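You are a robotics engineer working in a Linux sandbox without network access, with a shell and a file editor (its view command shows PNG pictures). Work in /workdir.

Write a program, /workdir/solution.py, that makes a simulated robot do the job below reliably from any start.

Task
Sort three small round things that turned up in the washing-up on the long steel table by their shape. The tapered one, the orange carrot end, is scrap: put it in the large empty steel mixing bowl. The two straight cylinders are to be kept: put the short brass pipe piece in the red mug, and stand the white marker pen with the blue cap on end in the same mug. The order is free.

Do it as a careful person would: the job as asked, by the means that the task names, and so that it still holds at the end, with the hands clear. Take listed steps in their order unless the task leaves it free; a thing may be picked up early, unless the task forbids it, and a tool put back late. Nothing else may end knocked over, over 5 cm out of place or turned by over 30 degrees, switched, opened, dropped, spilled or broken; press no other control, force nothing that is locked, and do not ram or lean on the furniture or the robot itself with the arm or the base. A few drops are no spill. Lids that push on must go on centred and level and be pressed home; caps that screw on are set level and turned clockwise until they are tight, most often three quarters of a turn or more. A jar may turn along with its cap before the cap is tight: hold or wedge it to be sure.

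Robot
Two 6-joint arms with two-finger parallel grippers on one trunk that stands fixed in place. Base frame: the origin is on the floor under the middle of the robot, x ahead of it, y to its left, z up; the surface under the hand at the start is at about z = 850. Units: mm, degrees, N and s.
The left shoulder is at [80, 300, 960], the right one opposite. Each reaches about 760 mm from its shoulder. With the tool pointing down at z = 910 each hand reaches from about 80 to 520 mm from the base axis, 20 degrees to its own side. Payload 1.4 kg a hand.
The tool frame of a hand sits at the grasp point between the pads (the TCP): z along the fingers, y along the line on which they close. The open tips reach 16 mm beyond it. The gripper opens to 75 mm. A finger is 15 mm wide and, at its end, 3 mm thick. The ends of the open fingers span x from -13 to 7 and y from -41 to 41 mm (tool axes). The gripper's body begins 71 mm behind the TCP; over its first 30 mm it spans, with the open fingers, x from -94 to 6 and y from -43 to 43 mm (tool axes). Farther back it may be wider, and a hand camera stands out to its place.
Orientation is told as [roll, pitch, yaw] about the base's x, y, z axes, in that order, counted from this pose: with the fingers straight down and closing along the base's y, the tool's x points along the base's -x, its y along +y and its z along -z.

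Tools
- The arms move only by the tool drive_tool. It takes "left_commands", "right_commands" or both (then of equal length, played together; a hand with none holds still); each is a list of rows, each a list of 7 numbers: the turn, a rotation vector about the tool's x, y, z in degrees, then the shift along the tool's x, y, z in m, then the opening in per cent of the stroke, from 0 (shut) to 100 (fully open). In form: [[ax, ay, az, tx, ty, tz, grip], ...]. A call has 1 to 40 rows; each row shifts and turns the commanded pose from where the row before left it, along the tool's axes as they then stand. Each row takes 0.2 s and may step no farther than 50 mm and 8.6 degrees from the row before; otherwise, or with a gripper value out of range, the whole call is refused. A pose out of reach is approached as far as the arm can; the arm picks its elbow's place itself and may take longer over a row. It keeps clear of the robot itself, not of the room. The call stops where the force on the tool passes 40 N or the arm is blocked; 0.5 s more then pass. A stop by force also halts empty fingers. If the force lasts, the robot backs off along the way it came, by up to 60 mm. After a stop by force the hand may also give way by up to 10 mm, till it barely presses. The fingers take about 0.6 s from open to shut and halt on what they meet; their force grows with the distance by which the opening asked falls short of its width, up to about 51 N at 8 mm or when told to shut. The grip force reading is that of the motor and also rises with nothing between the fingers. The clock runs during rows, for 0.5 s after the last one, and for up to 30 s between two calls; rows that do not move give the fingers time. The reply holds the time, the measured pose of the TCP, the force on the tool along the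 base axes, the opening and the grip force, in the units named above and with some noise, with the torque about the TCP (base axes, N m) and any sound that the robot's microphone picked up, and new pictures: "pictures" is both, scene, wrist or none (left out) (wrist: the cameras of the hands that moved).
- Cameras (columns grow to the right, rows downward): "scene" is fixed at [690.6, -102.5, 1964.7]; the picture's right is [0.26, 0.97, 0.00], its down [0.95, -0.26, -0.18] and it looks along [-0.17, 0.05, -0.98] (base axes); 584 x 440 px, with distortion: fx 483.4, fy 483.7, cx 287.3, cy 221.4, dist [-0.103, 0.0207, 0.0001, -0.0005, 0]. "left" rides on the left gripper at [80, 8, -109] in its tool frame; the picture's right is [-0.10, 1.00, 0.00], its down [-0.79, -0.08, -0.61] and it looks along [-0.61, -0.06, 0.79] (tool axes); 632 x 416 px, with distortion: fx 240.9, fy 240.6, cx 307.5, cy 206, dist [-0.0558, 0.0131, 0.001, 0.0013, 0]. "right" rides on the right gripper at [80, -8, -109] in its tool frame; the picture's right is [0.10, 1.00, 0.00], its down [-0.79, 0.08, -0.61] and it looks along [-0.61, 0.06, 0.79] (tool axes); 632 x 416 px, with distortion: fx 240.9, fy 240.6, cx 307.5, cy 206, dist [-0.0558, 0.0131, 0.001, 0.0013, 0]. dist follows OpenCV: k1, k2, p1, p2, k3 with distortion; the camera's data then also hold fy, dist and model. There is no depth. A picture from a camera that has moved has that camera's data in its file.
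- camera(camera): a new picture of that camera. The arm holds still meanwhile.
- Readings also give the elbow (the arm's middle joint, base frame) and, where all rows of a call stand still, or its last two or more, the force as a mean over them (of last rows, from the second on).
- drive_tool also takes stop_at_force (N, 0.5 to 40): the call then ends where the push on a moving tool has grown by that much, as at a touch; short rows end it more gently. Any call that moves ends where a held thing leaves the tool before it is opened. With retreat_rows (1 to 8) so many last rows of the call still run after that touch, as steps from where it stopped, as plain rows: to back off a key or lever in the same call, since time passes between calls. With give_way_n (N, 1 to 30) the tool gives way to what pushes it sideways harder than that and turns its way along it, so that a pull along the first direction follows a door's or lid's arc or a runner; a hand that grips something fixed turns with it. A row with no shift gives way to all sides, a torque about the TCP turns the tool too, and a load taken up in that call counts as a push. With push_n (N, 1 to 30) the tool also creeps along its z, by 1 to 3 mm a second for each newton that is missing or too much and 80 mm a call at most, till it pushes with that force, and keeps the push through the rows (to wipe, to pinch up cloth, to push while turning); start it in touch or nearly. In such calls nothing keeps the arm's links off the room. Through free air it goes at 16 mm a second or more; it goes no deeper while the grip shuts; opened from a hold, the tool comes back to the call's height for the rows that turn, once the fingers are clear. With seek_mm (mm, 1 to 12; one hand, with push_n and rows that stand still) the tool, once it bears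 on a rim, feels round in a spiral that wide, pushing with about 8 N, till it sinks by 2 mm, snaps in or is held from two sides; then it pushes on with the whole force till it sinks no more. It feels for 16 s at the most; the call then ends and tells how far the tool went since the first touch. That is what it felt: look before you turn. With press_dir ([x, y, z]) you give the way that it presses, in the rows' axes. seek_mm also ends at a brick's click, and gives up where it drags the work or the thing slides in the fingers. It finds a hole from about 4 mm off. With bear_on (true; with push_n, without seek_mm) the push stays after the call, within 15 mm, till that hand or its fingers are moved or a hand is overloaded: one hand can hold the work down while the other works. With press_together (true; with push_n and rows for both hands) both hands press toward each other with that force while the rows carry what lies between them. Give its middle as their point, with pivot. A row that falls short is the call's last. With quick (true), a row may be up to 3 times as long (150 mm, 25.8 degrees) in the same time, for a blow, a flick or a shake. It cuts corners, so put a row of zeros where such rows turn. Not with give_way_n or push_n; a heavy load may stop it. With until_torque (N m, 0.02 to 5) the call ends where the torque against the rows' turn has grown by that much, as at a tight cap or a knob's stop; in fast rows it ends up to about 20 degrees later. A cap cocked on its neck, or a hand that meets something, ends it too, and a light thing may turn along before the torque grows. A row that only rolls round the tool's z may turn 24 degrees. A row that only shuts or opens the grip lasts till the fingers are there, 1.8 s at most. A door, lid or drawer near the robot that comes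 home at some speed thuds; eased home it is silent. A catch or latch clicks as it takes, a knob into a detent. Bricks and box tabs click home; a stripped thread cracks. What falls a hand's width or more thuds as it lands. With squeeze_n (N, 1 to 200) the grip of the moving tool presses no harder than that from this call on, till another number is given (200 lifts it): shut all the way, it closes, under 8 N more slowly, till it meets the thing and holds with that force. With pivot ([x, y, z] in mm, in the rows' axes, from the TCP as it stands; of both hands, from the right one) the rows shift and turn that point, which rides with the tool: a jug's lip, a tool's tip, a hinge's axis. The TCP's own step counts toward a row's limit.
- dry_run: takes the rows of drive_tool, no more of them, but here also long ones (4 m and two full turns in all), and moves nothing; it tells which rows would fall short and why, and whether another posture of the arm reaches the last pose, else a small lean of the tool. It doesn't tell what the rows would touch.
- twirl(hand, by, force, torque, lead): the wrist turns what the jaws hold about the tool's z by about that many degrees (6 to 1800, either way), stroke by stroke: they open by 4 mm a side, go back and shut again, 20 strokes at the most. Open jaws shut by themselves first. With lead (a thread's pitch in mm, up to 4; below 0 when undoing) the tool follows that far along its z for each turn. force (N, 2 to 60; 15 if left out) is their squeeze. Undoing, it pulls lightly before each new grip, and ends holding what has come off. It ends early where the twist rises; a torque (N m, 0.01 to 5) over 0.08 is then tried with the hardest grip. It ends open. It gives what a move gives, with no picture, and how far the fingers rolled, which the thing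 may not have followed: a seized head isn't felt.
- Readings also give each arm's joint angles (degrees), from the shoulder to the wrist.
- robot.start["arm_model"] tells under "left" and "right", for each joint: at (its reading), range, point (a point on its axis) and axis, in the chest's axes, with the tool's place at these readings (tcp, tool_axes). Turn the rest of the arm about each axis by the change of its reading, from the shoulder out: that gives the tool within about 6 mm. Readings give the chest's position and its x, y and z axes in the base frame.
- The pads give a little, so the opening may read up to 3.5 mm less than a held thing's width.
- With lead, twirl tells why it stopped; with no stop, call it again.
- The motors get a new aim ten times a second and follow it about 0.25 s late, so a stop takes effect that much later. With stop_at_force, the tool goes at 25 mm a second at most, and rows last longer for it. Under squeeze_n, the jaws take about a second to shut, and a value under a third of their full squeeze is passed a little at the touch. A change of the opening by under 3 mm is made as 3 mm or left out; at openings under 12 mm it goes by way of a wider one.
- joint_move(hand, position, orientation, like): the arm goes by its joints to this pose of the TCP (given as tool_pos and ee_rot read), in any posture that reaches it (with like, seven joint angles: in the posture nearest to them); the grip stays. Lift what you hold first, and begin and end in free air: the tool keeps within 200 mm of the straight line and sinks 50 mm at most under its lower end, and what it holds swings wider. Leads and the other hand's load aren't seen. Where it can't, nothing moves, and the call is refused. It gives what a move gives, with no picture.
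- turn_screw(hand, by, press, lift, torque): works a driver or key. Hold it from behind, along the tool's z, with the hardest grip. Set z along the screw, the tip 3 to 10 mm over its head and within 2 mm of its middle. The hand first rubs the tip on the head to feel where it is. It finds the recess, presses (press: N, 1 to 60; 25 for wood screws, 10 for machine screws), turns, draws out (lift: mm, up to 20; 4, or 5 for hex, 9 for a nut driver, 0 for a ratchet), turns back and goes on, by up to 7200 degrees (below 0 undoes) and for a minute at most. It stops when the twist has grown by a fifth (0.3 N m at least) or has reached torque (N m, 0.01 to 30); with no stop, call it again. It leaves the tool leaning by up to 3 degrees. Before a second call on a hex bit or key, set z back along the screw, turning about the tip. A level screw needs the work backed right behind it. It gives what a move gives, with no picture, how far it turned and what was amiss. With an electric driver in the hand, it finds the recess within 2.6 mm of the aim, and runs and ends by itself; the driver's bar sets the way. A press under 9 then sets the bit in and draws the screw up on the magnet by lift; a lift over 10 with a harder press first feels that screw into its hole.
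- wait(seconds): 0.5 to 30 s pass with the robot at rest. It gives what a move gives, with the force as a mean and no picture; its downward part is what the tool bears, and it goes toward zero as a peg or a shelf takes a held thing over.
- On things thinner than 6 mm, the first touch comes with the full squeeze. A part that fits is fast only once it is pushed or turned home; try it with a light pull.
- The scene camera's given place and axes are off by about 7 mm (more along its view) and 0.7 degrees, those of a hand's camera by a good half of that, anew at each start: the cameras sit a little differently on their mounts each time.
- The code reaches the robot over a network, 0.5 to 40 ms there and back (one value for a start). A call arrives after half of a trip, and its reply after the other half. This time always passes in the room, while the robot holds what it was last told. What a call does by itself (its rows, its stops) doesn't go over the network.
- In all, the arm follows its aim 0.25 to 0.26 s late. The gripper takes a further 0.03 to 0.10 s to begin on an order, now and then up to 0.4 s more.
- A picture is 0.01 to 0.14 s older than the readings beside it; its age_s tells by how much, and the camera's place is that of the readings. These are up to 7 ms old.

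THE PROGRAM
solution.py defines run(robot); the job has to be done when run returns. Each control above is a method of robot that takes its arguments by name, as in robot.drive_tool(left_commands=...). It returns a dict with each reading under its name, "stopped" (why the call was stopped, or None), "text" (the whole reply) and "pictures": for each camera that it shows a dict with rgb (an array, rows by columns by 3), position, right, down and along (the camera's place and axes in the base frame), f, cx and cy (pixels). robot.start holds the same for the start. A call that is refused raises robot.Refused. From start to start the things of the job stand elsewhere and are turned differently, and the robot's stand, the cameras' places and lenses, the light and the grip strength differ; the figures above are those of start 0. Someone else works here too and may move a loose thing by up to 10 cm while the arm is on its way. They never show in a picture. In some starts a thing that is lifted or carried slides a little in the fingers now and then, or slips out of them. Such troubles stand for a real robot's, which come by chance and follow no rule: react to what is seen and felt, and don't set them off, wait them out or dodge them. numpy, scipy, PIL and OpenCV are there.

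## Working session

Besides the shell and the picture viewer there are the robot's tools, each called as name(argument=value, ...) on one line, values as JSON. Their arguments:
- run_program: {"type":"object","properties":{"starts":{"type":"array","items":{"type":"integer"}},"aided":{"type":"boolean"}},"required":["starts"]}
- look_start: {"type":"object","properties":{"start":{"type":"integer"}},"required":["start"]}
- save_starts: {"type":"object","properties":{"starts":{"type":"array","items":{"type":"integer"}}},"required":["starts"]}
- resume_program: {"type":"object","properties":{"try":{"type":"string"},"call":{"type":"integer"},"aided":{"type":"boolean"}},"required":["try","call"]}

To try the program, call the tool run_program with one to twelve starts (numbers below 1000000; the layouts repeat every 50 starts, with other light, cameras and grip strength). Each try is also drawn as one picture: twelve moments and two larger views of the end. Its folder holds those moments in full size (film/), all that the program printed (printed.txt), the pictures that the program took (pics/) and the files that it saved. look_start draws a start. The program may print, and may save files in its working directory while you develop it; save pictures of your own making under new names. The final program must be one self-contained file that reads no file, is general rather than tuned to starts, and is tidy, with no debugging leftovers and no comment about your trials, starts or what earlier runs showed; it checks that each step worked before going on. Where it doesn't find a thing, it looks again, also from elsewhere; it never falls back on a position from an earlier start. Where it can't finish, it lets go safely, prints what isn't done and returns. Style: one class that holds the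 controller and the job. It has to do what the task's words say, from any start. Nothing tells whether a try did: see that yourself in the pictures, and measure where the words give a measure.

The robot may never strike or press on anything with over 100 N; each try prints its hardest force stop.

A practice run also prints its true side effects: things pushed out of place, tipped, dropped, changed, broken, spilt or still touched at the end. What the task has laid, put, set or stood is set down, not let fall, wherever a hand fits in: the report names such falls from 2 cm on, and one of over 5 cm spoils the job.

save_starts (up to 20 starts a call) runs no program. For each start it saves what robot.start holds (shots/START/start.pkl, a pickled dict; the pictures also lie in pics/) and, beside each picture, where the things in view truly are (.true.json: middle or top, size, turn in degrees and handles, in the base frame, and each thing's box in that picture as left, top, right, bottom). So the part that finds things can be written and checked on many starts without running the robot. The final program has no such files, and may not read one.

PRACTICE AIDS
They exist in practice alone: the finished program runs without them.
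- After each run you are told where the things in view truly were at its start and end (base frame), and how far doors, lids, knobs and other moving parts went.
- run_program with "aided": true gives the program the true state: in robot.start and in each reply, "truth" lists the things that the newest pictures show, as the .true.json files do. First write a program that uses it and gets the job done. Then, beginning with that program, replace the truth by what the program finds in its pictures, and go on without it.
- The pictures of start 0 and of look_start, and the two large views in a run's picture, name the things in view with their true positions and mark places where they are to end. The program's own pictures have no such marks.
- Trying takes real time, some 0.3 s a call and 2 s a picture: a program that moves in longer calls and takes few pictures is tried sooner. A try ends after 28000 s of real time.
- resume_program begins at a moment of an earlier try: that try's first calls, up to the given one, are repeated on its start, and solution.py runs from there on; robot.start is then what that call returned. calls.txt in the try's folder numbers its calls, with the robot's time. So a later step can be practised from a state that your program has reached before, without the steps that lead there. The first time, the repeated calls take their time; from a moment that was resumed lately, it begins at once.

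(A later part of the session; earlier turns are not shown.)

```bash
cd /workdir/dev && ls && wc -l p1.py p2.py p3.py debug.py && cat p1.py
```

```text
a.txt
b.txt
base.py
build.sh
data.py
debug.py
e1.py
ed.py
em.py
err.pkl
err.py
fing.pkl
fing.py
fr.py
log.pkl
m1.png
main.py
mont.py
out.txt
p1.py
p1.v1
p2.py
p2.v1
p3.py
p3.v1
rep.py
sh.pkl
shp.py
stub.py
t1.py
t2.py
t3.py
t4.py
t5.py
tab.py
tab2.py
tdry.py
th.py
th2.py
tl.py
tland.py
tm.py
tm2.py
tp.py
tplan.py
tscene.py
tsv.py
tsv2.py
vis.py
x1.py
  422 p1.py
  395 p2.py
  608 p3.py
   63 debug.py
 1488 total
"""Put the carrot end in the mixing bowl, and the brass pipe piece and the marker pen in the red mug.

Things are found by matching their outlines in the pictures. One Kalman filter holds their
places together with the errors of the arms' readings and of the scene camera. Grasps, set-downs
and paths are chosen by testing a model of the hand against a model of the table's contents.
Units are mm and degrees, in the base frame unless said otherwise.
"""
from contextlib import suppress
from functools import cache, partial

import cv2
import numpy as np
from scipy.spatial import ConvexHull
from scipy.spatial.transform import Rotation

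ACROSS, UP = np.array([0.0, 1.0, 0.0]), np.array([0.0, 0.0, 1.0])
HANDS = ("left", "right")
SIDE = {"left": 1.0, "right": -1.0}

# Arm. Joints are counted alike for both arms: swing, shoulder, elbow, wrist pitch, yaw and roll.
UPPER_ARM, FOREARM, FOREARM_BEND, WRIST_LINK = 264.0, 252.2, 13.76, 74.0
WRIST_IN_TOOL = np.array([-44.0, 0.0, -166.3])
TOOL_DOWN = np.diag([-1.0, 1.0, -1.0])
JOINT_LOW = np.array([-100.0, -70.0, 27.0, -82.0, -80.0, -111.0])
JOINT_HIGH = np.array([100.0, 105.0, 165.0, 83.0, 80.0, 111.0])
MID_POSTURE = np.array([-20.0, 35.0, 65.0, 45.0, 0.0, 0.0])
FRICTION_LAG = np.array([0.2, 0.65, 0.35, 0.35, 0.28, 0.25])
MOST_BIAS = np.array([10.0, 10.0, 14.0, 2.0, 2.0, 2.0])
PARKED = np.array([35.0, -24.0, 115.5, 13.5, 0.0, 0.0])
LINK_SPHERES = np.array([[2, 2, 0, 0], [0, 4, 0, 0], [0, 3, 1, 0], [0, 2, 2, 0], [0, 1, 3, 0], [0, 0, 4, 0],
                         [0, 0, 2, 2]]) / 4
LINK_RADIUS, STROKE = 40.0, 75.0

# Hand, in the tool frame; a finger's y counts from its gripping face.
FINGER_OUTLINE = np.array([[8.3, 18.0, -43.0], [7.9, 6.65, -15.0], [7.55, 2.0, 12.75], [5.6, 0.0, 14.4],
                           [-4.5, 0.0, 13.7], [-17.5, 0.0, -1.5], [-38.0, 1.1, -24.7]])
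FINGER_FRONT = np.array([[7.5, 15.0], [9.0, -58.0]])
FINGER_BACK = np.array([[2.0, 16.0], [-4.5, 14.5], [-17.5, -1.0], [-42.0, -26.0], [-62.0, -39.0], [-90.0, -47.0]])
FINGER_THICKNESS = ([-63.0, -15.0, 13.0], [26.0, 6.7, 3.0])
PAD = np.array([1.0, 0.0, 9.0])
CAMERA_IN_TOOL = {"left": np.array([80.0, 7.8, -110.8]), "right": np.array([80.0, -7.8, -110.8])}

# Room. The crates stand a fixed way behind the table's front edge.
TABLE, FREE_DEPTH, CRATE_TOP, MUG_FLOOR, BOWL_FLOOR = 850.0, 260.0, 1190.0, 857.0, 853.0
MUG_WALL = np.array([[34.0, 850.0], [37.1, 940.0]])
BOWL_WALL = np.array([[100.0, 850.0], [122.0, 858.0], [138.0, 875.0], [153.0, 905.0], [171.0, 960.0], [183.0, 964.0]])

# Things, as parts turned about their axis: (colour, [(height, radius), ...]).
SHAPES = {
    "mug": [("red", [(-44.5, 35.4), (-41.2, 36.1), (45.3, 39.2), (47.0, 37.2)]), ("hole", [(45.6, 35.2)])],
    "pen": [("blue", [(19.0, 10.5), (58.1, 10.6)]), ("white", [(-65.7, 9.5), (17.1, 9.5)]),
            ("white", [(58.1, 8.4), (65.5, 7.8)])],
    "carrot": [("orange", [(-15.5, 14.4), (-9.4, 15.6), (-1.7, 15.9), (17.3, 13.6)])],
    "pipe": [("brass", [(-20.5, 10.4), (19.7, 10.6)]), ("brass", [(-3.6, 14.8), (2.5, 14.8)]),
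             ("hole", [(19.4, 7.2)])],
}
HALF_LENGTH = {"mug": 46.0, "pen": 66.5, "carrot": 17.0, "pipe": 20.0}
RADIUS = {"mug": 39.0, "pen": 11.0, "carrot": 16.5, "pipe": 15.0}
LYING_HEIGHT = {"pen": 10.0, "carrot": 15.5, "pipe": 13.5}
SQUEEZE = {"pen": 30.0, "carrot": 12.0, "pipe": 45.0}
GRIP_WIDTH = {"pen": (13.0, 28.0), "carrot": (22.0, 37.0), "pipe": (15.0, 33.0)}
GOALS = {"pipe": "mug", "carrot": "bowl", "pen": "mug"}

# Plans. A clearance counts as enough from SAFE on and earns no more than ROOMY.
SAFE, ROOMY, TRAVEL_CLEARANCE = 6.0, 18.0, 30.0
AZIMUTHS = np.arange(-150.0, 151.0, 6.0)
MOST_ROUNDS, MOST_SETBACKS = 30, 14

# Filter state. Per arm: joint offsets, joint scale errors, a shift in the base frame, a shift in
# the tool frame, and a passing shift and turn. Then the scene camera's shift and turn, and each
# thing's x, y and yaw.
ARM_SPREAD = np.array([1.0, 1.5, 1.5, 3.0, 3.0, 3.0] + [1.2] * 6 + [10.0] * 3 + [2.5] * 3 + [1.2] * 3 + [0.35] * 3)
SCENE_SPREAD = np.array([5.0, 5.0, 8.0, 0.5, 0.5, 0.5])
NEW_THING_SPREAD = np.array([15.0, 15.0, 12.0])
SLOTS = {"left": np.arange(24), "right": np.arange(24, 48), "scene": np.arange(48, 54),
         **{name: np.arange(54 + 3 * i, 57 + 3 * i) for i, name in enumerate(SHAPES)}}
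MATCHED = 0.3


# ---------------------------------------------------------------- geometry

def unit(v):
    return v / np.maximum(np.linalg.norm(v, axis=-1, keepdims=True), 1e-12)


def ramp(value, zero, one):
    return np.clip((value - zero) / (one - zero), 0.0, 1.0)


def turn(vector):
    return Rotation.from_rotvec(vector, degrees=True).as_matrix()


def turn_between(first, second):
    """Rotation vector, in the base frame, that takes the first axes to the second."""
    return Rotation.from_matrix(second @ np.swapaxes(first, -1, -2)).as_rotvec(degrees=True)


def heading(angle):
    angle = np.radians(angle)
    return np.stack([np.cos(angle), np.sin(angle), np.zeros_like(angle)], -1)


def bearing(v):
    return np.degrees(np.arctan2(v[..., 1], v[..., 0]))


def grid(*ranges):
    return np.stack(np.meshgrid(*ranges, indexing="ij"), -1).reshape(-1, len(ranges)).astype(float)


def tool_axes(azimuth, tilt):
    """Tool axes with the jaws level and the fingers tilted from straight down towards azimuth."""
    ahead, tilt = heading(azimuth), np.radians(tilt)[..., None]
    x, z = -np.cos(tilt) * ahead - np.sin(tilt) * UP, np.sin(tilt) * ahead - np.cos(tilt) * UP
    return np.stack([x, np.cross(z, x), z], -1)


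def axes_about(axis):
    x = unit(np.cross(ACROSS if abs(axis[1]) < 0.7 else UP, axis))
    return np.column_stack([x, np.cross(axis, x), axis])


def rings(profile, count=32):
    circle = heading(np.arange(count) * 360.0 / count)
    return np.vstack([radius * circle + height * UP for height, radius in profile])


def resample(line, step):
    """Evenly spaced points along a polyline, with both of its ends."""
    length = np.r_[0.0, np.cumsum(np.linalg.norm(np.diff(line, axis=0), axis=1))]
    at = np.linspace(0.0, length[-1], int(np.ceil(length[-1] / step)) + 1)
    return np.column_stack([np.interp(at, length, column) for column in line.T])


def cylinder_gap(points, centre, axis, half_length, radius):
    offset = points - centre
    along = offset @ axis
    end = np.abs(along) - half_length
    side = np.sqrt(np.maximum(np.einsum("...i,...i", offset, offset) - along ** 2, 0.0)) - radius
    return np.minimum(np.maximum(end, side), 0.0) + np.hypot(np.maximum(end, 0.0), np.maximum(side, 0.0))


def wall_gap(points, middle, profile):
    """Distance to the wall of a vessel, given as (radius, z) points about an upright axis."""
    radius, z = np.hypot(points[..., 0] - middle[0], points[..., 1] - middle[1]), points[..., 2]
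    gap = np.inf
    for start, step in zip(profile, np.diff(profile, axis=0)):
        t = np.clip(((radius - start[0]) * step[0] + (z - start[1]) * step[1]) / (step @ step), 0.0, 1.0)
        gap = np.minimum(gap, np.hypot(radius - start[0] - t * step[0], z - start[1] - t * step[1]))
    return gap - 2.1


def hand_model(opening):
    """Spheres (x, y, z, radius) in the tool frame that stand for the fingers, body and camera."""
    edges = np.vstack([resample(FINGER_FRONT, 4.0), resample(FINGER_BACK, 5.0)])
    outer = np.vstack([edges, [[-4, 0], [-8, -14], [-8, -30], [-22, -22], [-22, -40], [-42, -45]]])
    inner = edges[edges[:, 1] > -20][::2]
    finger = np.vstack([np.column_stack([outer[:, 0], np.interp(outer[:, 1], *FINGER_THICKNESS), outer[:, 1]]),
                        np.column_stack([inner[:, 0], np.zeros(len(inner)), inner[:, 1]])]) + [0, opening / 2, 0]
    fingers = np.vstack([finger, finger * [1, -1, 1]])
    width = max(32.0, opening / 2 + 14)
    plate = grid(np.linspace(-82, -3, 5), np.linspace(-width, width, 5), [-70], [14])
    motor = grid([-44], [0], [-105, -135, -165], [38])
    camera = [[0, 0, -110, 12], [22, 0, -110, 12], [44, 0, -110, 12], [62, 0, -110, 14], [80, -8, -110, 21],
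              [80, 8, -110, 21]]
    return np.vstack([np.column_stack([fingers, np.zeros(len(fingers))]), plate, motor, camera])


def load_model(name, centre, axis):
    """Points on a held thing, in the form of hand_model."""
    profile = [ring for colour, part in SHAPES[name] if colour != "hole" for ring in resample(np.array(part), 16.0)]
    points = rings(profile, 8) @ axes_about(axis).T + centre
    return np.column_stack([points, np.zeros(len(points))])


def make_hold(name, upright, tilt, shift):
    """A thing's centre and axis in the tool frame when gripped so far above or beyond its centre."""
    axes = tool_axes(0.0, np.float64(tilt))
    if upright:
        pad = np.array([2.0, 0.0, 8.0] if name == "pipe" else [0.0, 0.0, 3.0])
        return pad - shift * axes[2], axes[2]
    lowest_tip = ((hand_model(0.0)[:40, :3] - PAD) @ axes[2]).min()
    return PAD - shift * axes[0] - max(0.0, 3.0 - lowest_tip - LYING_HEIGHT[name]) * axes[2], axes[0]


def deepest_in_mug(model, centre):
    """How far ahead of the mug's axis a load's centre goes, and how high, to get lowest; model is in room axes."""
    options = grid(np.arange(0.0, 21.0, 2.0), [0.0], np.arange(0.0, 60.0, 2.0))
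    points = model[:, :3] - [centre[0], centre[1], model[:, 2].min() - MUG_FLOOR] + options[:, None]
    gap = (wall_gap(points, (0.0, 0.0), MUG_WALL) - model[:, 3]).min(1).reshape(11, -1)
    gap = np.minimum.accumulate(gap[:, ::-1], axis=1)[:, ::-1].ravel()
    return options[np.argmin(options[:, 2] - 0.1 * options[:, 0] + 100 * np.maximum(3.0 - gap, 0.0))]


# ---------------------------------------------------------------- kinematics

def arm_base(hand):
    return np.array([60.0, 300.0 * SIDE[hand], 960.0])


def arm_direction(swing, elevation):
    elevation = np.radians(elevation)[..., None]
    return np.cos(elevation) * heading(swing) + np.sin(elevation) * UP


def arm_line(hand, joints):
    """The places of the shoulder, the elbow and the two wrist joints."""
    swing, shoulder, elbow, pitch = np.moveaxis(joints, -1, 0)[:4]
    links = [20.0 * heading(swing), UPPER_ARM * arm_direction(swing, 90 - shoulder),
             FOREARM * arm_direction(swing, 90 - shoulder - elbow + FOREARM_BEND),
             WRIST_LINK * arm_direction(swing, 90 - shoulder - elbow - pitch)]
    return arm_base(hand) + np.cumsum(np.stack(links, -2), -2)


def forward(hand, joints):
    swing, shoulder, elbow, pitch, yaw, roll = np.moveaxis(joints, -1, 0)
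    link = 90 - shoulder - elbow - pitch
    yaw, roll = np.radians(yaw)[..., None], np.radians(roll)[..., None]
    z = np.cos(yaw) * arm_direction(swing, link) + np.sin(yaw) * heading(swing + 90)
    under = arm_direction(swing, link - 90)
    x = np.cos(roll) * under + np.sin(roll) * np.cross(z, under)
    axes = np.stack([x, np.cross(z, x), z], -1)
    return arm_line(hand, joints)[..., 3, :] - axes @ WRIST_IN_TOOL, axes


def inverse(hand, position, axes):
    """Joints for a tool pose, elbow up; out of reach gives a straight arm."""
    wrist = position + axes @ WRIST_IN_TOOL - arm_base(hand)
    swing, z = bearing(wrist), axes[..., 2]
    link = np.arctan2(z[..., 2], (z * heading(swing)).sum(-1))
    out = np.hypot(wrist[..., 0], wrist[..., 1]) - 20.0 - WRIST_LINK * np.cos(link)
    rise = wrist[..., 2] - WRIST_LINK * np.sin(link)
    span = np.hypot(out, rise)
    upper = np.arctan2(rise, out) + np.arccos(
        np.clip((UPPER_ARM ** 2 + span ** 2 - FOREARM ** 2) / (2 * UPPER_ARM * span), -1.0, 1.0))
    fore = np.degrees(np.arctan2(rise - UPPER_ARM * np.sin(upper), out - UPPER_ARM * np.cos(upper))) - FOREARM_BEND
    upper, link = np.degrees(upper), np.degrees(link)
    over = arm_direction(swing, link + 90)
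    yaw = np.degrees(np.arcsin(np.clip((z * heading(swing + 90)).sum(-1), -1.0, 1.0)))
    roll = np.degrees(np.arctan2((axes[..., 1] * over).sum(-1), -(axes[..., 0] * over).sum(-1)))
    return np.stack([swing, 90 - upper, upper - fore, fore - link, yaw, roll], -1)


def joint_margins(joints):
    return np.minimum(joints - JOINT_LOW, JOINT_HIGH - joints)


def jacobian(function, x, indices=None):
    value = function(x)
    result = np.zeros((len(value), len(x)))
    for i in range(len(x)) if indices is None else indices:
        result[:, i] = (function(x + 0.01 * (np.arange(len(x)) == i)) - value) / 0.01
    return value, result


def adjust(residual, weights, start, prior, covariance, indices=None, tolerance=1.0):
    """Robust Kalman update, iterated from start. Returns the new estimate and its covariance."""
    information, x = np.linalg.inv(covariance), start
    for _ in range(3):
        value, slope = jacobian(residual, x, indices)
        weight = weights / (1 + (value / tolerance) ** 2)
        total = information + slope.T @ (weight[:, None] * slope)
        x = x - np.linalg.solve(total, slope.T @ (weight * value) + information @ (x - prior))
    return x, np.linalg.inv(total)


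# ---------------------------------------------------------------- pictures

def project(camera, points):
    local = (points - camera["position"]) @ camera["axes"]
    depth = np.maximum(local[..., 2], 1.0)
    x, y = np.clip(local[..., 0] / depth, -2.0, 2.0), np.clip(local[..., 1] / depth, -2.0, 2.0)
    k1, k2, p1, p2, k3 = camera["dist"]
    r2 = x * x + y * y
    radial = 1 + r2 * (k1 + r2 * (k2 + r2 * k3))
    return np.stack([camera["f"] * (x * radial + 2 * p1 * x * y + p2 * (r2 + 2 * x * x)) + camera["cx"],
                     camera["fy"] * (y * radial + p1 * (r2 + 2 * y * y) + 2 * p2 * x * y) + camera["cy"]], -1)


def back_project(camera, pixels, height):
    """Where the pixels' rays meet the level plane at this height; far away if they don't."""
    matrix = np.array([[camera["f"], 0, camera["cx"]], [0, camera["fy"], camera["cy"]], [0, 0, 1]])
    flat = cv2.undistortPoints(np.reshape(pixels, (-1, 1, 2)).astype(float), matrix, np.array(camera["dist"], float))
    rays = np.column_stack([flat[:, 0], np.ones(len(flat))]) @ camera["axes"].T
    drop = max(camera["position"][2] - height, 1.0)
    return camera["position"] + rays * (drop / np.maximum(-rays[:, 2:], 1e-4))


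def in_picture(image, pixels):
    return np.all((pixels > 3) & (pixels < np.array(image.shape[1::-1]) - 4), axis=-1)


def sample(image, pixels, method=cv2.INTER_LINEAR):
    pixels = pixels.astype(np.float32)
    return cv2.remap(image, pixels[..., 0], pixels[..., 1], method, borderMode=cv2.BORDER_REPLICATE)


def likeness(rgb, colour):
    """How well pixels have the named colour, from 0 to 1."""
    red, green, blue = np.moveaxis(rgb, -1, 0)
    top = rgb.max(-1)
    saturation = (top - rgb.min(-1)) / (np.abs(top) + 12)
    if colour == "white":
        return ramp(saturation, 0.3, 0.15) * ramp(top, 60, 120)
    middle, width, least = {"red": (-2, 12, 0.15), "orange": (20, 12, 0.35), "brass": (46, 20, 0.15),
                            "blue": (-126, 20, 0.3)}[colour]
    hue = np.degrees(np.arctan2(1.732 * (green - blue), 2 * red - green - blue))
    return ramp(saturation, least, least + 0.2) * ramp(np.abs(hue - middle), 1.25 * width, 0.75 * width)


def make_view(picture):
    """A picture with a map of each colour's strength and the gradients of those maps."""
    rgb = picture["rgb"].astype(np.float32)
    chroma = rgb.max(-1) - rgb.min(-1)
    maps = {colour: likeness(rgb, colour) * chroma for colour in ("red", "orange", "brass", "blue")}
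    maps.update(white=rgb.mean(-1), hole=-rgb[..., 0], dark=-100 * np.log(rgb.mean(-1) + 15))
    slopes = {}
    for colour, strength in maps.items():
        smooth = cv2.GaussianBlur(strength.astype(np.float32), (0, 0), 0.9)
        slopes[colour] = np.dstack([cv2.Sobel(smooth, -1, 1, 0), cv2.Sobel(smooth, -1, 0, 1)]) / 8
    lens = {key: picture[key] for key in ("f", "fy", "cx", "cy", "dist")}
    axes = Rotation.from_matrix(np.column_stack([picture["right"], picture["down"], picture["along"]])).as_matrix()
    return {"rgb": rgb, "maps": maps, "slopes": slopes,
            "camera": dict(lens, position=np.array(picture["position"], float), axes=axes)}


def normals(camera, points, tangents):
    along = unit(project(camera, points + 0.1 * tangents) - project(camera, points))
    return along[..., ::-1] * [1, -1]


def outline(camera, name, centre, axis):
    """A thing's outline as seen: per part its colour, points on it, and outward normals in the picture."""
    parts = []
    for colour, profile in SHAPES[name]:
        points = rings(profile) @ axes_about(axis).T + centre
        local = (points - camera["position"]) @ camera["axes"]
        if local[:, 2].min() < 8 or (colour == "hole" and axis @ unit(camera["position"] - points.mean(0)) < 0.15):
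            continue
        flat = local[:, :2] / local[:, 2:] * camera["f"]
        hull = cv2.convexHull(flat.astype(np.float32), returnPoints=False)[:, 0]
        parts.append((colour, points[hull], flat[hull], local[hull, 2]))
    result = []
    for colour, points, flat, depth in parts:
        length = np.r_[0.0, np.cumsum(np.linalg.norm(np.roll(flat, -1, 0) - flat, axis=1))]
        count = int(np.clip(length[-1] / 2.5, 16, 160))
        at = (np.arange(count) + 0.5) * length[-1] / count
        first = np.searchsorted(length, at) - 1
        second = (first + 1) % len(flat)
        t = ((at - length[first]) / np.diff(length)[first])[:, None]
        spots = flat[first] + t * (flat[second] - flat[first])
        t = t * depth[first, None] / (t * depth[first, None] + (1 - t) * depth[second, None])
        keep = np.ones(count, bool)
        for other_colour, _, other, _ in parts:
            if other is not flat and other_colour != "hole" and colour not in ("blue", "hole"):
                sides, offset = unit(np.roll(other, -1, 0) - other), spots[:, None] - other
                keep &= (offset[..., 0] * sides[:, 1] - offset[..., 1] * sides[:, 0]).max(1) > 0.3
        if keep.any():
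            chords = (points[second] - points[first])[keep]
            on_edge = points[first][keep] + t[keep] * chords
            result.append((colour, on_edge, normals(camera, on_edge, unit(chords))))
    return result


def edge_score(view, colour, pixels, outward):
    """From 0 to 1: how sharply the colour ends at these pixels, going outward."""
    fall = -(sample(view["slopes"][colour], pixels) * outward).sum(-1)
    fall = np.maximum(fall, -0.7 * fall if colour == "white" else 0.0)
    return fall / (fall + 10) * in_picture(view["rgb"], pixels)


def slide(view, camera, edges, radius):
    """The shift in the picture, within radius, at which an outline fits best, and its score."""
    steps = np.linspace(-radius, radius, 2 * int(np.clip(radius / 1.4, 2, 22)) + 1)
    shifts, score, count = grid(steps, steps), 0.0, 0
    for colour, points, outward in edges:
        every = max(1, len(points) // 30)
        pixels = project(camera, points[::every]) + shifts[:, None]
        score = score + edge_score(view, colour, pixels, outward[::every]).mean(1) * len(points)
        count += len(points)
    if not count:
        return np.zeros(2), 0.0
    best = np.argmax(score * (1 - 0.08 * (shifts ** 2).sum(1) / radius ** 2))
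    return shifts[best], score[best] / count


def find_edges(view, colour, pixels, outward, reach):
    """Along each normal, how far off the edge of that colour lies, and how clear it is."""
    steps = np.arange(-reach - 2.5, reach + 2.6, 0.5)
    lines = pixels[:, None] + steps[:, None] * outward[:, None]
    across = 0.8 * (outward[:, ::-1] * [1, -1])[:, None]
    rgb = sum(sample(view["rgb"], lines + side * across, cv2.INTER_CUBIC) for side in (-1, 0, 1)) / 3
    change = (np.linalg.norm(rgb[:, 6:-4] - rgb[:, 4:-6], axis=-1)
              + np.linalg.norm(rgb[:, 7:-3] - rgb[:, 3:-7], axis=-1) / 2)
    if colour == "hole":
        fitting = ramp((rgb[:, 8:-2, 0] + 10) / np.maximum(rgb[:, 2:-8, 0] + 10, 1.0), 1.05, 1.4)
    else:
        like = likeness(rgb, colour)
        fitting = np.maximum(like[:, :-10], like[:, 2:-8]) * (1 - 0.75 * np.maximum(like[:, 9:-1], like[:, 10:]))
    peak = (change >= np.roll(change, 1, 1)) & (change > np.roll(change, -1, 1))
    peak[:, [0, -1]] = False
    clear, steps, row = peak * fitting * change / (change + 40), steps[5:-5], np.arange(len(pixels))
    best = np.clip((clear * np.exp(-0.5 * (steps / reach) ** 2)).argmax(1), 1, len(steps) - 2)
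    before, top, after = (change[row, best + k] for k in (-1, 0, 1))
    fine = np.clip(0.5 * (before - after) / np.minimum(before - 2 * top + after, -1e-6), -0.5, 0.5)
    return steps[best] + 0.5 * fine, clear[row, best]


def behind_hand(eye, points, opening):
    """Which points the hand hides from its own camera; all in the tool frame."""
    rays = points - eye
    hidden = (rays[:, 0] < 0) & (eye[2] + rays[:, 2] * (12 - eye[0]) / np.minimum(rays[:, 0], -1e-6) < -50)
    finger = np.vstack([grid([-6, 9], [0, 4], [16]), grid([-72, 10], [0, 27], [-60])]) + [0, opening / 2, 0]
    for side in (-1, 1):
        faces = ConvexHull(finger * [1, side, 1]).equations
        rate = rays @ faces[:, :3].T
        t = -(faces[:, :3] @ eye + faces[:, 3]) / np.where(np.abs(rate) < 1e-9, 1e-9, rate)
        hidden |= np.where(rate < 0, t, 0.0).max(1) < np.where(rate > 0, t, 1.0).min(1)
    return hidden
```

```bash
cd /workdir/dev && cat p2.py
```

```text
class Sorter:
    """The controller and the job."""

    def __init__(self, robot):
        self.robot = robot
        self.reading = robot.start
        self.random = np.random.default_rng(0)
        self.command = {hand: self.read_pose(hand) for hand in HANDS}
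        self.grip = dict.fromkeys(HANDS, 100.0)
        self.bias = {hand: np.zeros(6) for hand in HANDS}
        self.way_out = {}
        self.mount = {}
        self.state = np.zeros(66)
        self.covariance = np.diag(np.r_[ARM_SPREAD, ARM_SPREAD, SCENE_SPREAD, np.tile(NEW_THING_SPREAD, 4)] ** 2)
        self.last_look = {}
        self.pitch = {}
        self.handle = 0.0
        self.bowl = None
        self.front = None
        self.scene = None
        self.held = None
        self.in_mug = {}
        self.setbacks = 0
        for hand in HANDS:
            self.bound_arm_error(hand)

    # ------------------------------------------------------------ the model of the arms

    def read_pose(self, hand):
        axes = Rotation.from_euler("xyz", self.reading[hand + "_ee_rot"], degrees=True).as_matrix() @ TOOL_DOWN
        return np.array(self.reading[hand + "_tool_pos"], float), axes

    def joints(self, hand):
        return inverse(hand, *self.read_pose(hand))

    def opening(self, hand):
        return self.reading[hand + "_opening"]

    def true_pose(self, hand, joints=None, state=None):
        """Where the tool truly is at these joint readings."""
        joints = self.joints(hand) if joints is None else joints
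        error = (self.state if state is None else state)[SLOTS[hand]]
        middle = MID_POSTURE * [SIDE[hand], 1, 1, 1, 1, 1]
        position, axes = forward(hand, joints + error[:6] + error[6:12] * (joints - middle) / 60)
        return position + error[12:15] + axes @ error[15:18] + error[18:21], turn(error[21:]) @ axes

    def joints_for(self, hand, position, axes):
        """The joint readings at which the tool truly has this pose."""
        error = self.state[SLOTS[hand]]
        middle = MID_POSTURE * [SIDE[hand], 1, 1, 1, 1, 1]
        axes = turn(-error[21:]) @ axes
        joints = inverse(hand, position - error[12:15] - axes @ error[15:18] - error[18:21], axes)
        readings = (joints - error[:6] + error[6:12] * middle / 60) / (1 + error[6:12] / 60)
        readings[..., 2] = np.where(joints[..., 2] < FOREARM_BEND + 1, FOREARM_BEND, readings[..., 2])
        return readings

    def body(self, hand, joints, model):
        """Centres and radii of spheres for a model in the tool frame and for the arm's links."""
        position, axes = self.true_pose(hand, joints)
        points = position[..., None, :] + model[:, :3] @ np.swapaxes(axes, -1, -2)
        return (np.concatenate([points, LINK_SPHERES @ arm_line(hand, joints)], -2),
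                np.r_[model[:, 3], np.full(len(LINK_SPHERES), LINK_RADIUS)])

    def bound_arm_error(self, hand):
        """Tell the filter that the readings are good to some millimetres at the fingertips."""
        joints = MID_POSTURE * [SIDE[hand], 1, 1, 1, 1, 1]
        self.state, self.covariance = adjust(
            lambda state: self.true_pose(hand, joints, state)[0] - forward(hand, joints)[0],
            np.full(3, 1 / 6.0 ** 2), self.state, self.state, self.covariance, SLOTS[hand])

    # ------------------------------------------------------------ seeing

    def picture(self, eye):
        return make_view(self.robot.camera(camera=eye)["pictures"][eye])

    def camera(self, eye, view, state=None):
        state = self.state if state is None else state
        given = view["camera"]
        if eye == "scene":
            error = state[SLOTS[eye]]
            return dict(given, position=given["position"] + error[:3], axes=turn(error[3:]) @ given["axes"])
        position, axes = self.true_pose(eye, state=state)
        mount = self.mount[eye]
        return dict(mount, position=position + axes @ mount["position"], axes=axes @ mount["axes"])

    def calibrate_mount(self, hand):
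        """Find where the hand's camera sits from the outline of the fingers at two openings."""
        line = resample(FINGER_OUTLINE, 2.5)
        middles, tangents = (line[1:] + line[:-1]) / 2, unit(np.diff(line, axis=0))
        shots = []
        for opening in (35.0, STROKE):
            self.set_opening(hand, opening)
            shots.append((self.picture(hand), self.opening(hand)))
        given = shots[0][0]["camera"]
        mount = dict(given, position=CAMERA_IN_TOOL[hand], axes=self.read_pose(hand)[1].T @ given["axes"])
        for steps in (np.arange(-13.0, 13.1, 1.0), np.arange(-1.6, 1.7, 0.2)):
            shifts, score = grid(steps, steps, steps), 0.0
            for view, opening in shots:
                for side in (-1, 1):
                    points = (middles + [0, opening / 2, 0]) * [1, side, 1]
                    outward = -side * normals(mount, points, tangents * [1, side, 1])
                    score = score + edge_score(view, "dark", project(mount, points - shifts[:, None]), outward).mean(1)
            mount["position"] = mount["position"] + shifts[np.argmax(score)]
        self.mount[hand] = mount

    def pose(self, name, place=None, pitch=None):
        """Centre and axis of a thing at rest, from its x, y and yaw and its axis' pitch."""
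        x, y, yaw = self.state[SLOTS[name]] if place is None else place
        pitch = self.pitch[name] if pitch is None else pitch
        height = HALF_LENGTH[name] if pitch else LYING_HEIGHT[name]
        return np.array([x, y, TABLE + height]), np.sign(pitch) * UP if pitch else heading(yaw)

    def held_pose(self):
        position, axes = self.true_pose(self.held["hand"])
        return position + axes @ self.held["centre"], axes @ self.held["axis"]

    def unhidden(self, eye, view, camera, name, edges):
        """The stretches of a thing's outline that are in the picture, hidden by nothing known and not in shadow."""
        holding = self.held is not None and self.held["name"] == name
        blockers = [gap for key, gap in self.obstacles().items() if key not in (name, "table", "surroundings")]
        if holding:
            position, axes = self.true_pose(eye)
            mug = self.obstacles().get("mug")
            blockers = [lambda points: mug(position + points @ axes.T)] if mug else []
        elif self.held:
            load, size = self.held_pose(), self.held["name"]
            blockers.append(lambda points: cylinder_gap(points, *load, HALF_LENGTH[size], RADIUS[size]))
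        result = []
        for colour, points, outward in edges:
            keep = in_picture(view["rgb"], project(camera, points))
            sight = camera["position"] - points
            length = np.minimum(np.linalg.norm(sight, axis=1), 320.0)[:, None, None]
            rays = points[:, None] + unit(sight)[:, None] * length * np.linspace(0.02, 0.95, 70)[:, None]
            for gap in blockers:
                keep &= gap(rays).min(1) > 0.5
            if eye == "scene":
                for hand in HANDS:
                    spheres, radii = self.body(hand, self.joints(hand), hand_model(self.opening(hand)))
                    apart = np.linalg.norm(np.cross(spheres - points[:, None], unit(sight)[:, None]), axis=-1)
                    keep &= (apart - radii).min(1) > 8.0
            else:
                mount = self.mount[eye]
                in_tool = (points - camera["position"]) @ camera["axes"] @ mount["axes"].T + mount["position"]
                keep &= ~behind_hand(mount["position"], in_tool, self.opening(eye) + 2 * holding)
            if holding and colour == "white":
                keep &= np.linalg.norm(points - PAD, axis=1) > 28.0
            if keep.any():
                result.append((colour, points[keep], outward[keep]))
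        return result

    def fit(self, eye, view, layout, start, prior, covariance, indices=None, reaches=(3.0, 2.0), shift=0.0):
        """Fit outlines to a picture. layout(x) gives the camera and each thing's centre and axis.

        Returns x, its covariance, and for each thing the share of its outline that lies on edges.
        """
        x, updated, support = start, covariance, {}
        for reach in reaches:
            camera, poses = layout(x)
            marks, weights = [], []
            for name, (centre, axis) in poses.items():
                hits = []
                for colour, points, outward in self.unhidden(eye, view, camera, name,
                                                             outline(camera, name, centre, axis)):
                    pixels = project(camera, points) + shift
                    offset, clear = find_edges(view, colour, pixels, outward, reach)
                    along = (points - centre) @ axis
                    marks.append((name, along[:, None], points - centre - along[:, None] * axis,
                                  pixels + offset[:, None] * outward, outward))
                    weights.append(clear / 4)
                    hits.append(ramp(clear, 0.05, 0.3) * ramp(np.abs(offset), 1.8, 0.8))
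                support[name] = np.concatenate(hits).mean() if hits else 0.0
            if not marks:
                break

            def residual(guess):
                lens, places = layout(guess)
                return np.concatenate([
                    ((project(lens, places[key][0] + along * places[key][1] + radial) - target) * outward).sum(1)
                    for key, along, radial, target, outward in marks])

            tolerance = max(0.3 * reach, np.linalg.norm(shift))
            x, updated = adjust(residual, np.concatenate(weights), x, prior, covariance, indices, tolerance)
            shift = 0.0
        return x, updated, support

    def fit_state(self, eye, view, names, prior, **options):
        def layout(state):
            return self.camera(eye, view, state), {name: self.pose(name, state[SLOTS[name]]) for name in names}

        indices = np.concatenate([SLOTS[key] for key in [eye, *names]])
        self.state, self.covariance, support = self.fit(eye, view, layout, self.state, *prior, indices, **options)
        return support

    def guesses(self, name, view, camera):
        """Places (x, y, yaw) and pitches at which a thing might be, from where its colour shows."""
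        strength = view["maps"][SHAPES[name][0][0]]
        rows, columns = np.nonzero(strength > 22)
        if not len(rows):
            return []
        spots = back_project(camera, np.column_stack([columns, rows]), TABLE + LYING_HEIGHT.get(name, 46.0))
        depth = spots[:, 0] - self.front
        keep = (depth > -25) & (depth < FREE_DEPTH - (20 if name == "pipe" else -15)) & (abs(spots[:, 1]) < 520)
        if name in self.pitch:
            keep &= np.linalg.norm(spots - self.pose(name)[0], axis=1) < 130 + HALF_LENGTH[name]
        if name != "mug" and "mug" in self.pitch:
            keep &= np.linalg.norm(spots[:, :2] - self.pose("mug")[0][:2], axis=1) > 40
        spots, mass, seeds = spots[keep, :2], strength[rows, columns][keep] ** 2, []
        size = max(RADIUS[name], 20.0)
        while len(spots) and len(seeds) < 6:
            cell = np.unique(np.floor(spots / size), axis=0, return_inverse=True)[1].ravel()
            seed = spots[cell == np.argmax(np.bincount(cell, mass))].mean(0)
            for _ in range(3):
                near = np.linalg.norm(spots - seed, axis=1) < 1.3 * size
                seed = np.average(spots[near], axis=0, weights=mass[near])
            seeds.append(seed)
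            spots, mass = spots[~near], mass[~near]
        attitudes = {"mug": [(0, 90)], "pen": [(yaw, 0) for yaw in range(0, 360, 10)],
                     "pipe": [(0, 90)] + [(yaw, 0) for yaw in range(0, 360, 30)],
                     "carrot": [(0, 90)] + [(yaw, 0) for yaw in range(0, 360, 30)]}[name]
        lever = 38.0 if name == "pen" else 0.0
        return [(np.r_[seed - lever * heading(float(yaw))[:2], yaw], pitch)
                for seed in seeds for yaw, pitch in attitudes]

    def search(self, name, eye, view):
        """The best match for a thing anywhere in a picture, as (support, place, pitch), or None."""
        camera, ranked = self.camera(eye, view), []
        for place, pitch in self.guesses(name, view, camera):
            centre, axis = self.pose(name, place, pitch)
            radius = max(0.7 * RADIUS[name], 9.0) * camera["f"] / np.linalg.norm(centre - camera["position"])
            shift, score = slide(view, camera, outline(camera, name, centre, axis), radius)
            place = np.r_[back_project(camera, project(camera, centre) + shift, centre[2])[0, :2], place[2]]
            ranked.append((score, place, pitch))
        ranked.sort(key=lambda entry: -entry[0])
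        best = None
        for score, place, pitch in [r for r in ranked if r[2]][:3] + [r for r in ranked if not r[2]][:3]:
            if score < 0.5 * MATCHED:
                continue
            place, _, support = self.fit(eye, view, lambda x: (camera, {name: self.pose(name, x, pitch)}), place,
                                         place, np.diag(NEW_THING_SPREAD ** 2), reaches=(5.0, 3.0, 2.0, 2.0))
            share, score, _ = self.match(name, eye, view, self.pose(name, place, pitch), 1.0)
            support = support[name] * (1.0 if pitch or name == "pen" else 0.88)
            if share > 0.4 and score > MATCHED and support > 0.45 and (best is None or support > best[0]):
                best = (support, place, pitch)
        return best

    def match(self, name, eye, view, pose, radius):
        """The share of a thing's outline that is in sight, its score, and the shift that fits best."""
        camera = self.camera(eye, view)
        whole = outline(camera, name, *pose)
        edges = self.unhidden(eye, view, camera, name, whole)
        shift, score = slide(view, camera, edges, radius)
        return sum(len(part[1]) for part in edges) / max(sum(len(part[1]) for part in whole), 1), score, shift

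    def place_anew(self, name, place, pitch):
        slots = SLOTS[name]
        self.state[slots], self.pitch[name] = place, pitch
        self.covariance[slots, :] = self.covariance[:, slots] = 0.0
        self.covariance[slots, slots] = NEW_THING_SPREAD ** 2

    def age(self, eye):
        """Let the filter forget what may have changed since the last look."""
        for name in SHAPES:
            self.covariance[SLOTS[name], SLOTS[name]] += 0.3
        if eye == "scene":
            return
        joints, slots = self.joints(eye), SLOTS[eye][18:]
        keep = np.exp(-np.abs(joints - self.last_look.get(eye, joints)).sum() / 50 - 0.05)
        self.last_look[eye] = joints
        self.state[slots] *= keep
        self.covariance[slots, :] *= keep
        self.covariance[:, slots] *= keep
        self.covariance[slots, slots] += (1 - keep ** 2) * ARM_SPREAD[18:] ** 2

    def look(self, eye, wanted=(), view=None):
        """Take a picture and update the filter. Returns the things seen and those that are gone.

        Wanted things are also searched for afresh, in case they have moved or fallen over.
        """
        view = view or self.picture(eye)
        self.age(eye)
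        if self.held and self.held["hand"] == eye:
            self.measure_hold(view)
        prior, seen, gone = (self.state.copy(), self.covariance.copy()), [], []
        for name in [name for name in SHAPES if name in self.pitch]:
            slope = jacobian(lambda x: project(self.camera(eye, view, x), self.pose(name, x[SLOTS[name]])[0]),
                             self.state, np.r_[SLOTS[eye], SLOTS[name]])[1]
            spread = np.sqrt(np.linalg.eigvalsh(slope @ self.covariance @ slope.T)[-1])
            share, score, shift = self.match(name, eye, view, self.pose(name), min(3 * spread + 4, 60.0))
            if share > 0.25 and score > MATCHED:
                seen.append(name)
                self.fit_state(eye, view, [name], (self.state, self.covariance), reaches=(4.0,), shift=shift)
            elif share > 0.6:
                gone.append(name)
        support = self.fit_state(eye, view, seen, prior, reaches=(3.0, 2.0, 2.0))
        doubtful = [name for name in seen if support[name] < 0.35]
        if doubtful:
            seen, gone = [name for name in seen if name not in doubtful], gone + doubtful
            self.state = prior[0].copy() if not seen else self.state
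            self.fit_state(eye, view, seen, prior, reaches=(3.0, 2.0))
        for name in [name for name in SHAPES if name in gone or name in wanted]:
            found = self.search(name, eye, view)
            if found and (name not in seen or found[0] > support[name] + 0.12):
                self.place_anew(name, *found[1:])
                self.fit_state(eye, view, [name], (self.state, self.covariance))
                seen.append(name)
        return set(seen), set(gone) - set(seen)

    def measure_hold(self, view):
        """Measure how the held thing sits between the fingers. It counts as slipped only on clear evidence."""
        hand, name, (centre, axis) = self.held["hand"], self.held["name"], self.held["grasp"]
        mount, normal = self.mount[hand], np.cross(axis, ACROSS)
        pivot = centre + (PAD - centre) @ axis * axis

        def layout(x):
            slip, aside, dip, swing, skew = x
            turned = turn(swing * ACROSS + skew * normal)
            offset = turned @ (centre - pivot + slip * axis + dip * normal)
            return mount, {name: (pivot + offset + aside * ACROSS, turned @ axis)}

        def best_shift(x, radius):
            edges = self.unhidden(hand, view, mount, name, outline(mount, name, *layout(x)[1][name]))
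            return slide(view, mount, edges, radius)

        def attempt(start, spread, radius):
            x, _, support = self.fit(hand, view, layout, start, start, np.diag(np.square(spread)),
                                     reaches=(4.0, 3.0, 2.0), shift=best_shift(start, radius)[0])
            return support[name], layout(x)[1][name]

        support, pose = max((attempt(np.array([slip, 0.0, 0.0, 0.0, 0.0]), [3.0, 2.0, 1.5, 0.6, 1.0], 7.0)
                             for slip in (0.0, -5.0, 5.0)), key=lambda result: result[0])
        if support < 0.55:
            starts = grid(np.arange(-20, 21, 5), [0], [-5, 0, 5], np.arange(-48, 49, 8), [0])
            scores = [best_shift(x, 6.0)[1] - 0.001 * np.abs(x).sum() for x in starts]
            other_support, other = attempt(starts[np.argmax(scores)], [4.0, 2.0, 2.0, 6.0, 1.0], 6.0)
            if other_support > max(support + 0.2, 0.55):
                support, pose, self.held["grasp"] = other_support, other, other
        if support > 0.35:
            self.held["centre"], self.held["axis"] = pose
        self.held["support"] = support

    def find_bowl(self):
        """Find the bowl's rim in the last scene picture."""
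        camera, circle = self.camera("scene", self.scene), heading(np.arange(0.0, 360.0, 5.0))
        middle = np.array([600.0, 0.0, 964.0])
        for offsets in (grid(np.arange(-180, 181, 5), np.arange(-480, 481, 5), [0]),
                        grid(np.arange(-6, 7), np.arange(-6, 7), [0])):
            pixels = project(camera, (middle + offsets)[:, None] + 184.0 * circle)
            outward = normals(camera, middle + 184.0 * circle, np.cross(UP, circle))
            fall = np.abs((sample(self.scene["slopes"]["dark"], pixels) * outward).sum(-1))
            middle = middle + offsets[np.argmax((fall / (fall + 5)).mean(1))]
        self.bowl = middle[:2]

    def find_front(self):
        """Find the table's front edge, and the crates' top edge behind it, in the last scene picture."""
        camera = self.camera("scene", self.scene)
        xs, score = self.bowl[0] + np.arange(-260.0, 14.0 - BOWL_WALL[0, 0], 2.0), 1.0
        for offset, power in (([0.0, 0.0, TABLE], 1.0), ([FREE_DEPTH, 0.0, CRATE_TOP], 0.5)):
            strip = grid(xs, self.bowl[1] + np.arange(230.0, 600.0, 6.0), [0]).reshape(len(xs), -1, 3) + offset
            shade = 100 * np.log(sample(self.scene["rgb"], project(camera, strip)) + 15)
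            step = np.linalg.norm(sum(np.roll(shade, k, 0) - np.roll(shade, -k, 0) for k in range(1, 5)), axis=-1)
            score = score * np.convolve(np.median(step, axis=1), np.ones(5), "same") ** power
        self.front = xs[7 + np.argmax(score[7:-7])]

    def find_handle(self):
        """The direction of the mug's handle; one that doesn't show lies behind the mug."""
        camera, centre = self.camera("scene", self.scene), self.pose("mug")[0]
        angles = np.arange(0.0, 360.0, 4.0)
        loop = np.array([[48, 30], [56, 30], [63, 28], [68, 20], [68, 8]], float)
        points = centre + loop[:, :1] * heading(angles)[:, None] + loop[:, 1:] * UP
        aside = 13.0 * heading(angles + 90)[:, None]
        red = [sample(self.scene["maps"]["red"].astype(np.float32), project(camera, points + k * aside))
               for k in (-1, 0, 1)]
        score = np.maximum(red[1] - np.maximum(red[0], red[2]), 0.0).mean(1)
        self.handle = angles[np.argmax(score)] if score.max() > 10 else bearing(centre - camera["position"])


    def look_into_mug(self):
        """What shows inside the mug's rim in the last scene picture, and how far off its axis.

        Brass has more green than blue even in the red light there.
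        """
        camera, middle = self.camera("scene", self.scene), self.pose("mug")[0]
        spots = grid(np.arange(-30.0, 31.0), np.arange(-30.0, 31.0), [HALF_LENGTH["mug"]])
        pixels = project(camera, middle + spots[np.hypot(spots[:, 0], spots[:, 1]) < 30.5])
        rgb, shown = sample(self.scene["rgb"], pixels[None])[0], {}
        brass = (rgb[:, 1] - rgb[:, 2]) / (rgb[:, 0] + 30)
        pen = np.maximum(likeness(rgb, "white"), likeness(rgb, "blue") * ramp(np.ptp(rgb, axis=1), 15, 35))
        strongest = np.percentile(brass, 96)
        if strongest > 0.085:
            places, weights = back_project(camera, pixels, MUG_FLOOR + 35.0), np.maximum(brass - 0.7 * strongest, 0.0)
            shown["pipe"] = (np.average(places, axis=0, weights=weights) - middle)[:2]
        if pen.sum() > 30:
            shown["pen"] = np.zeros(2)
        self.masses = (100 * strongest, pen.sum())
        return shown
```

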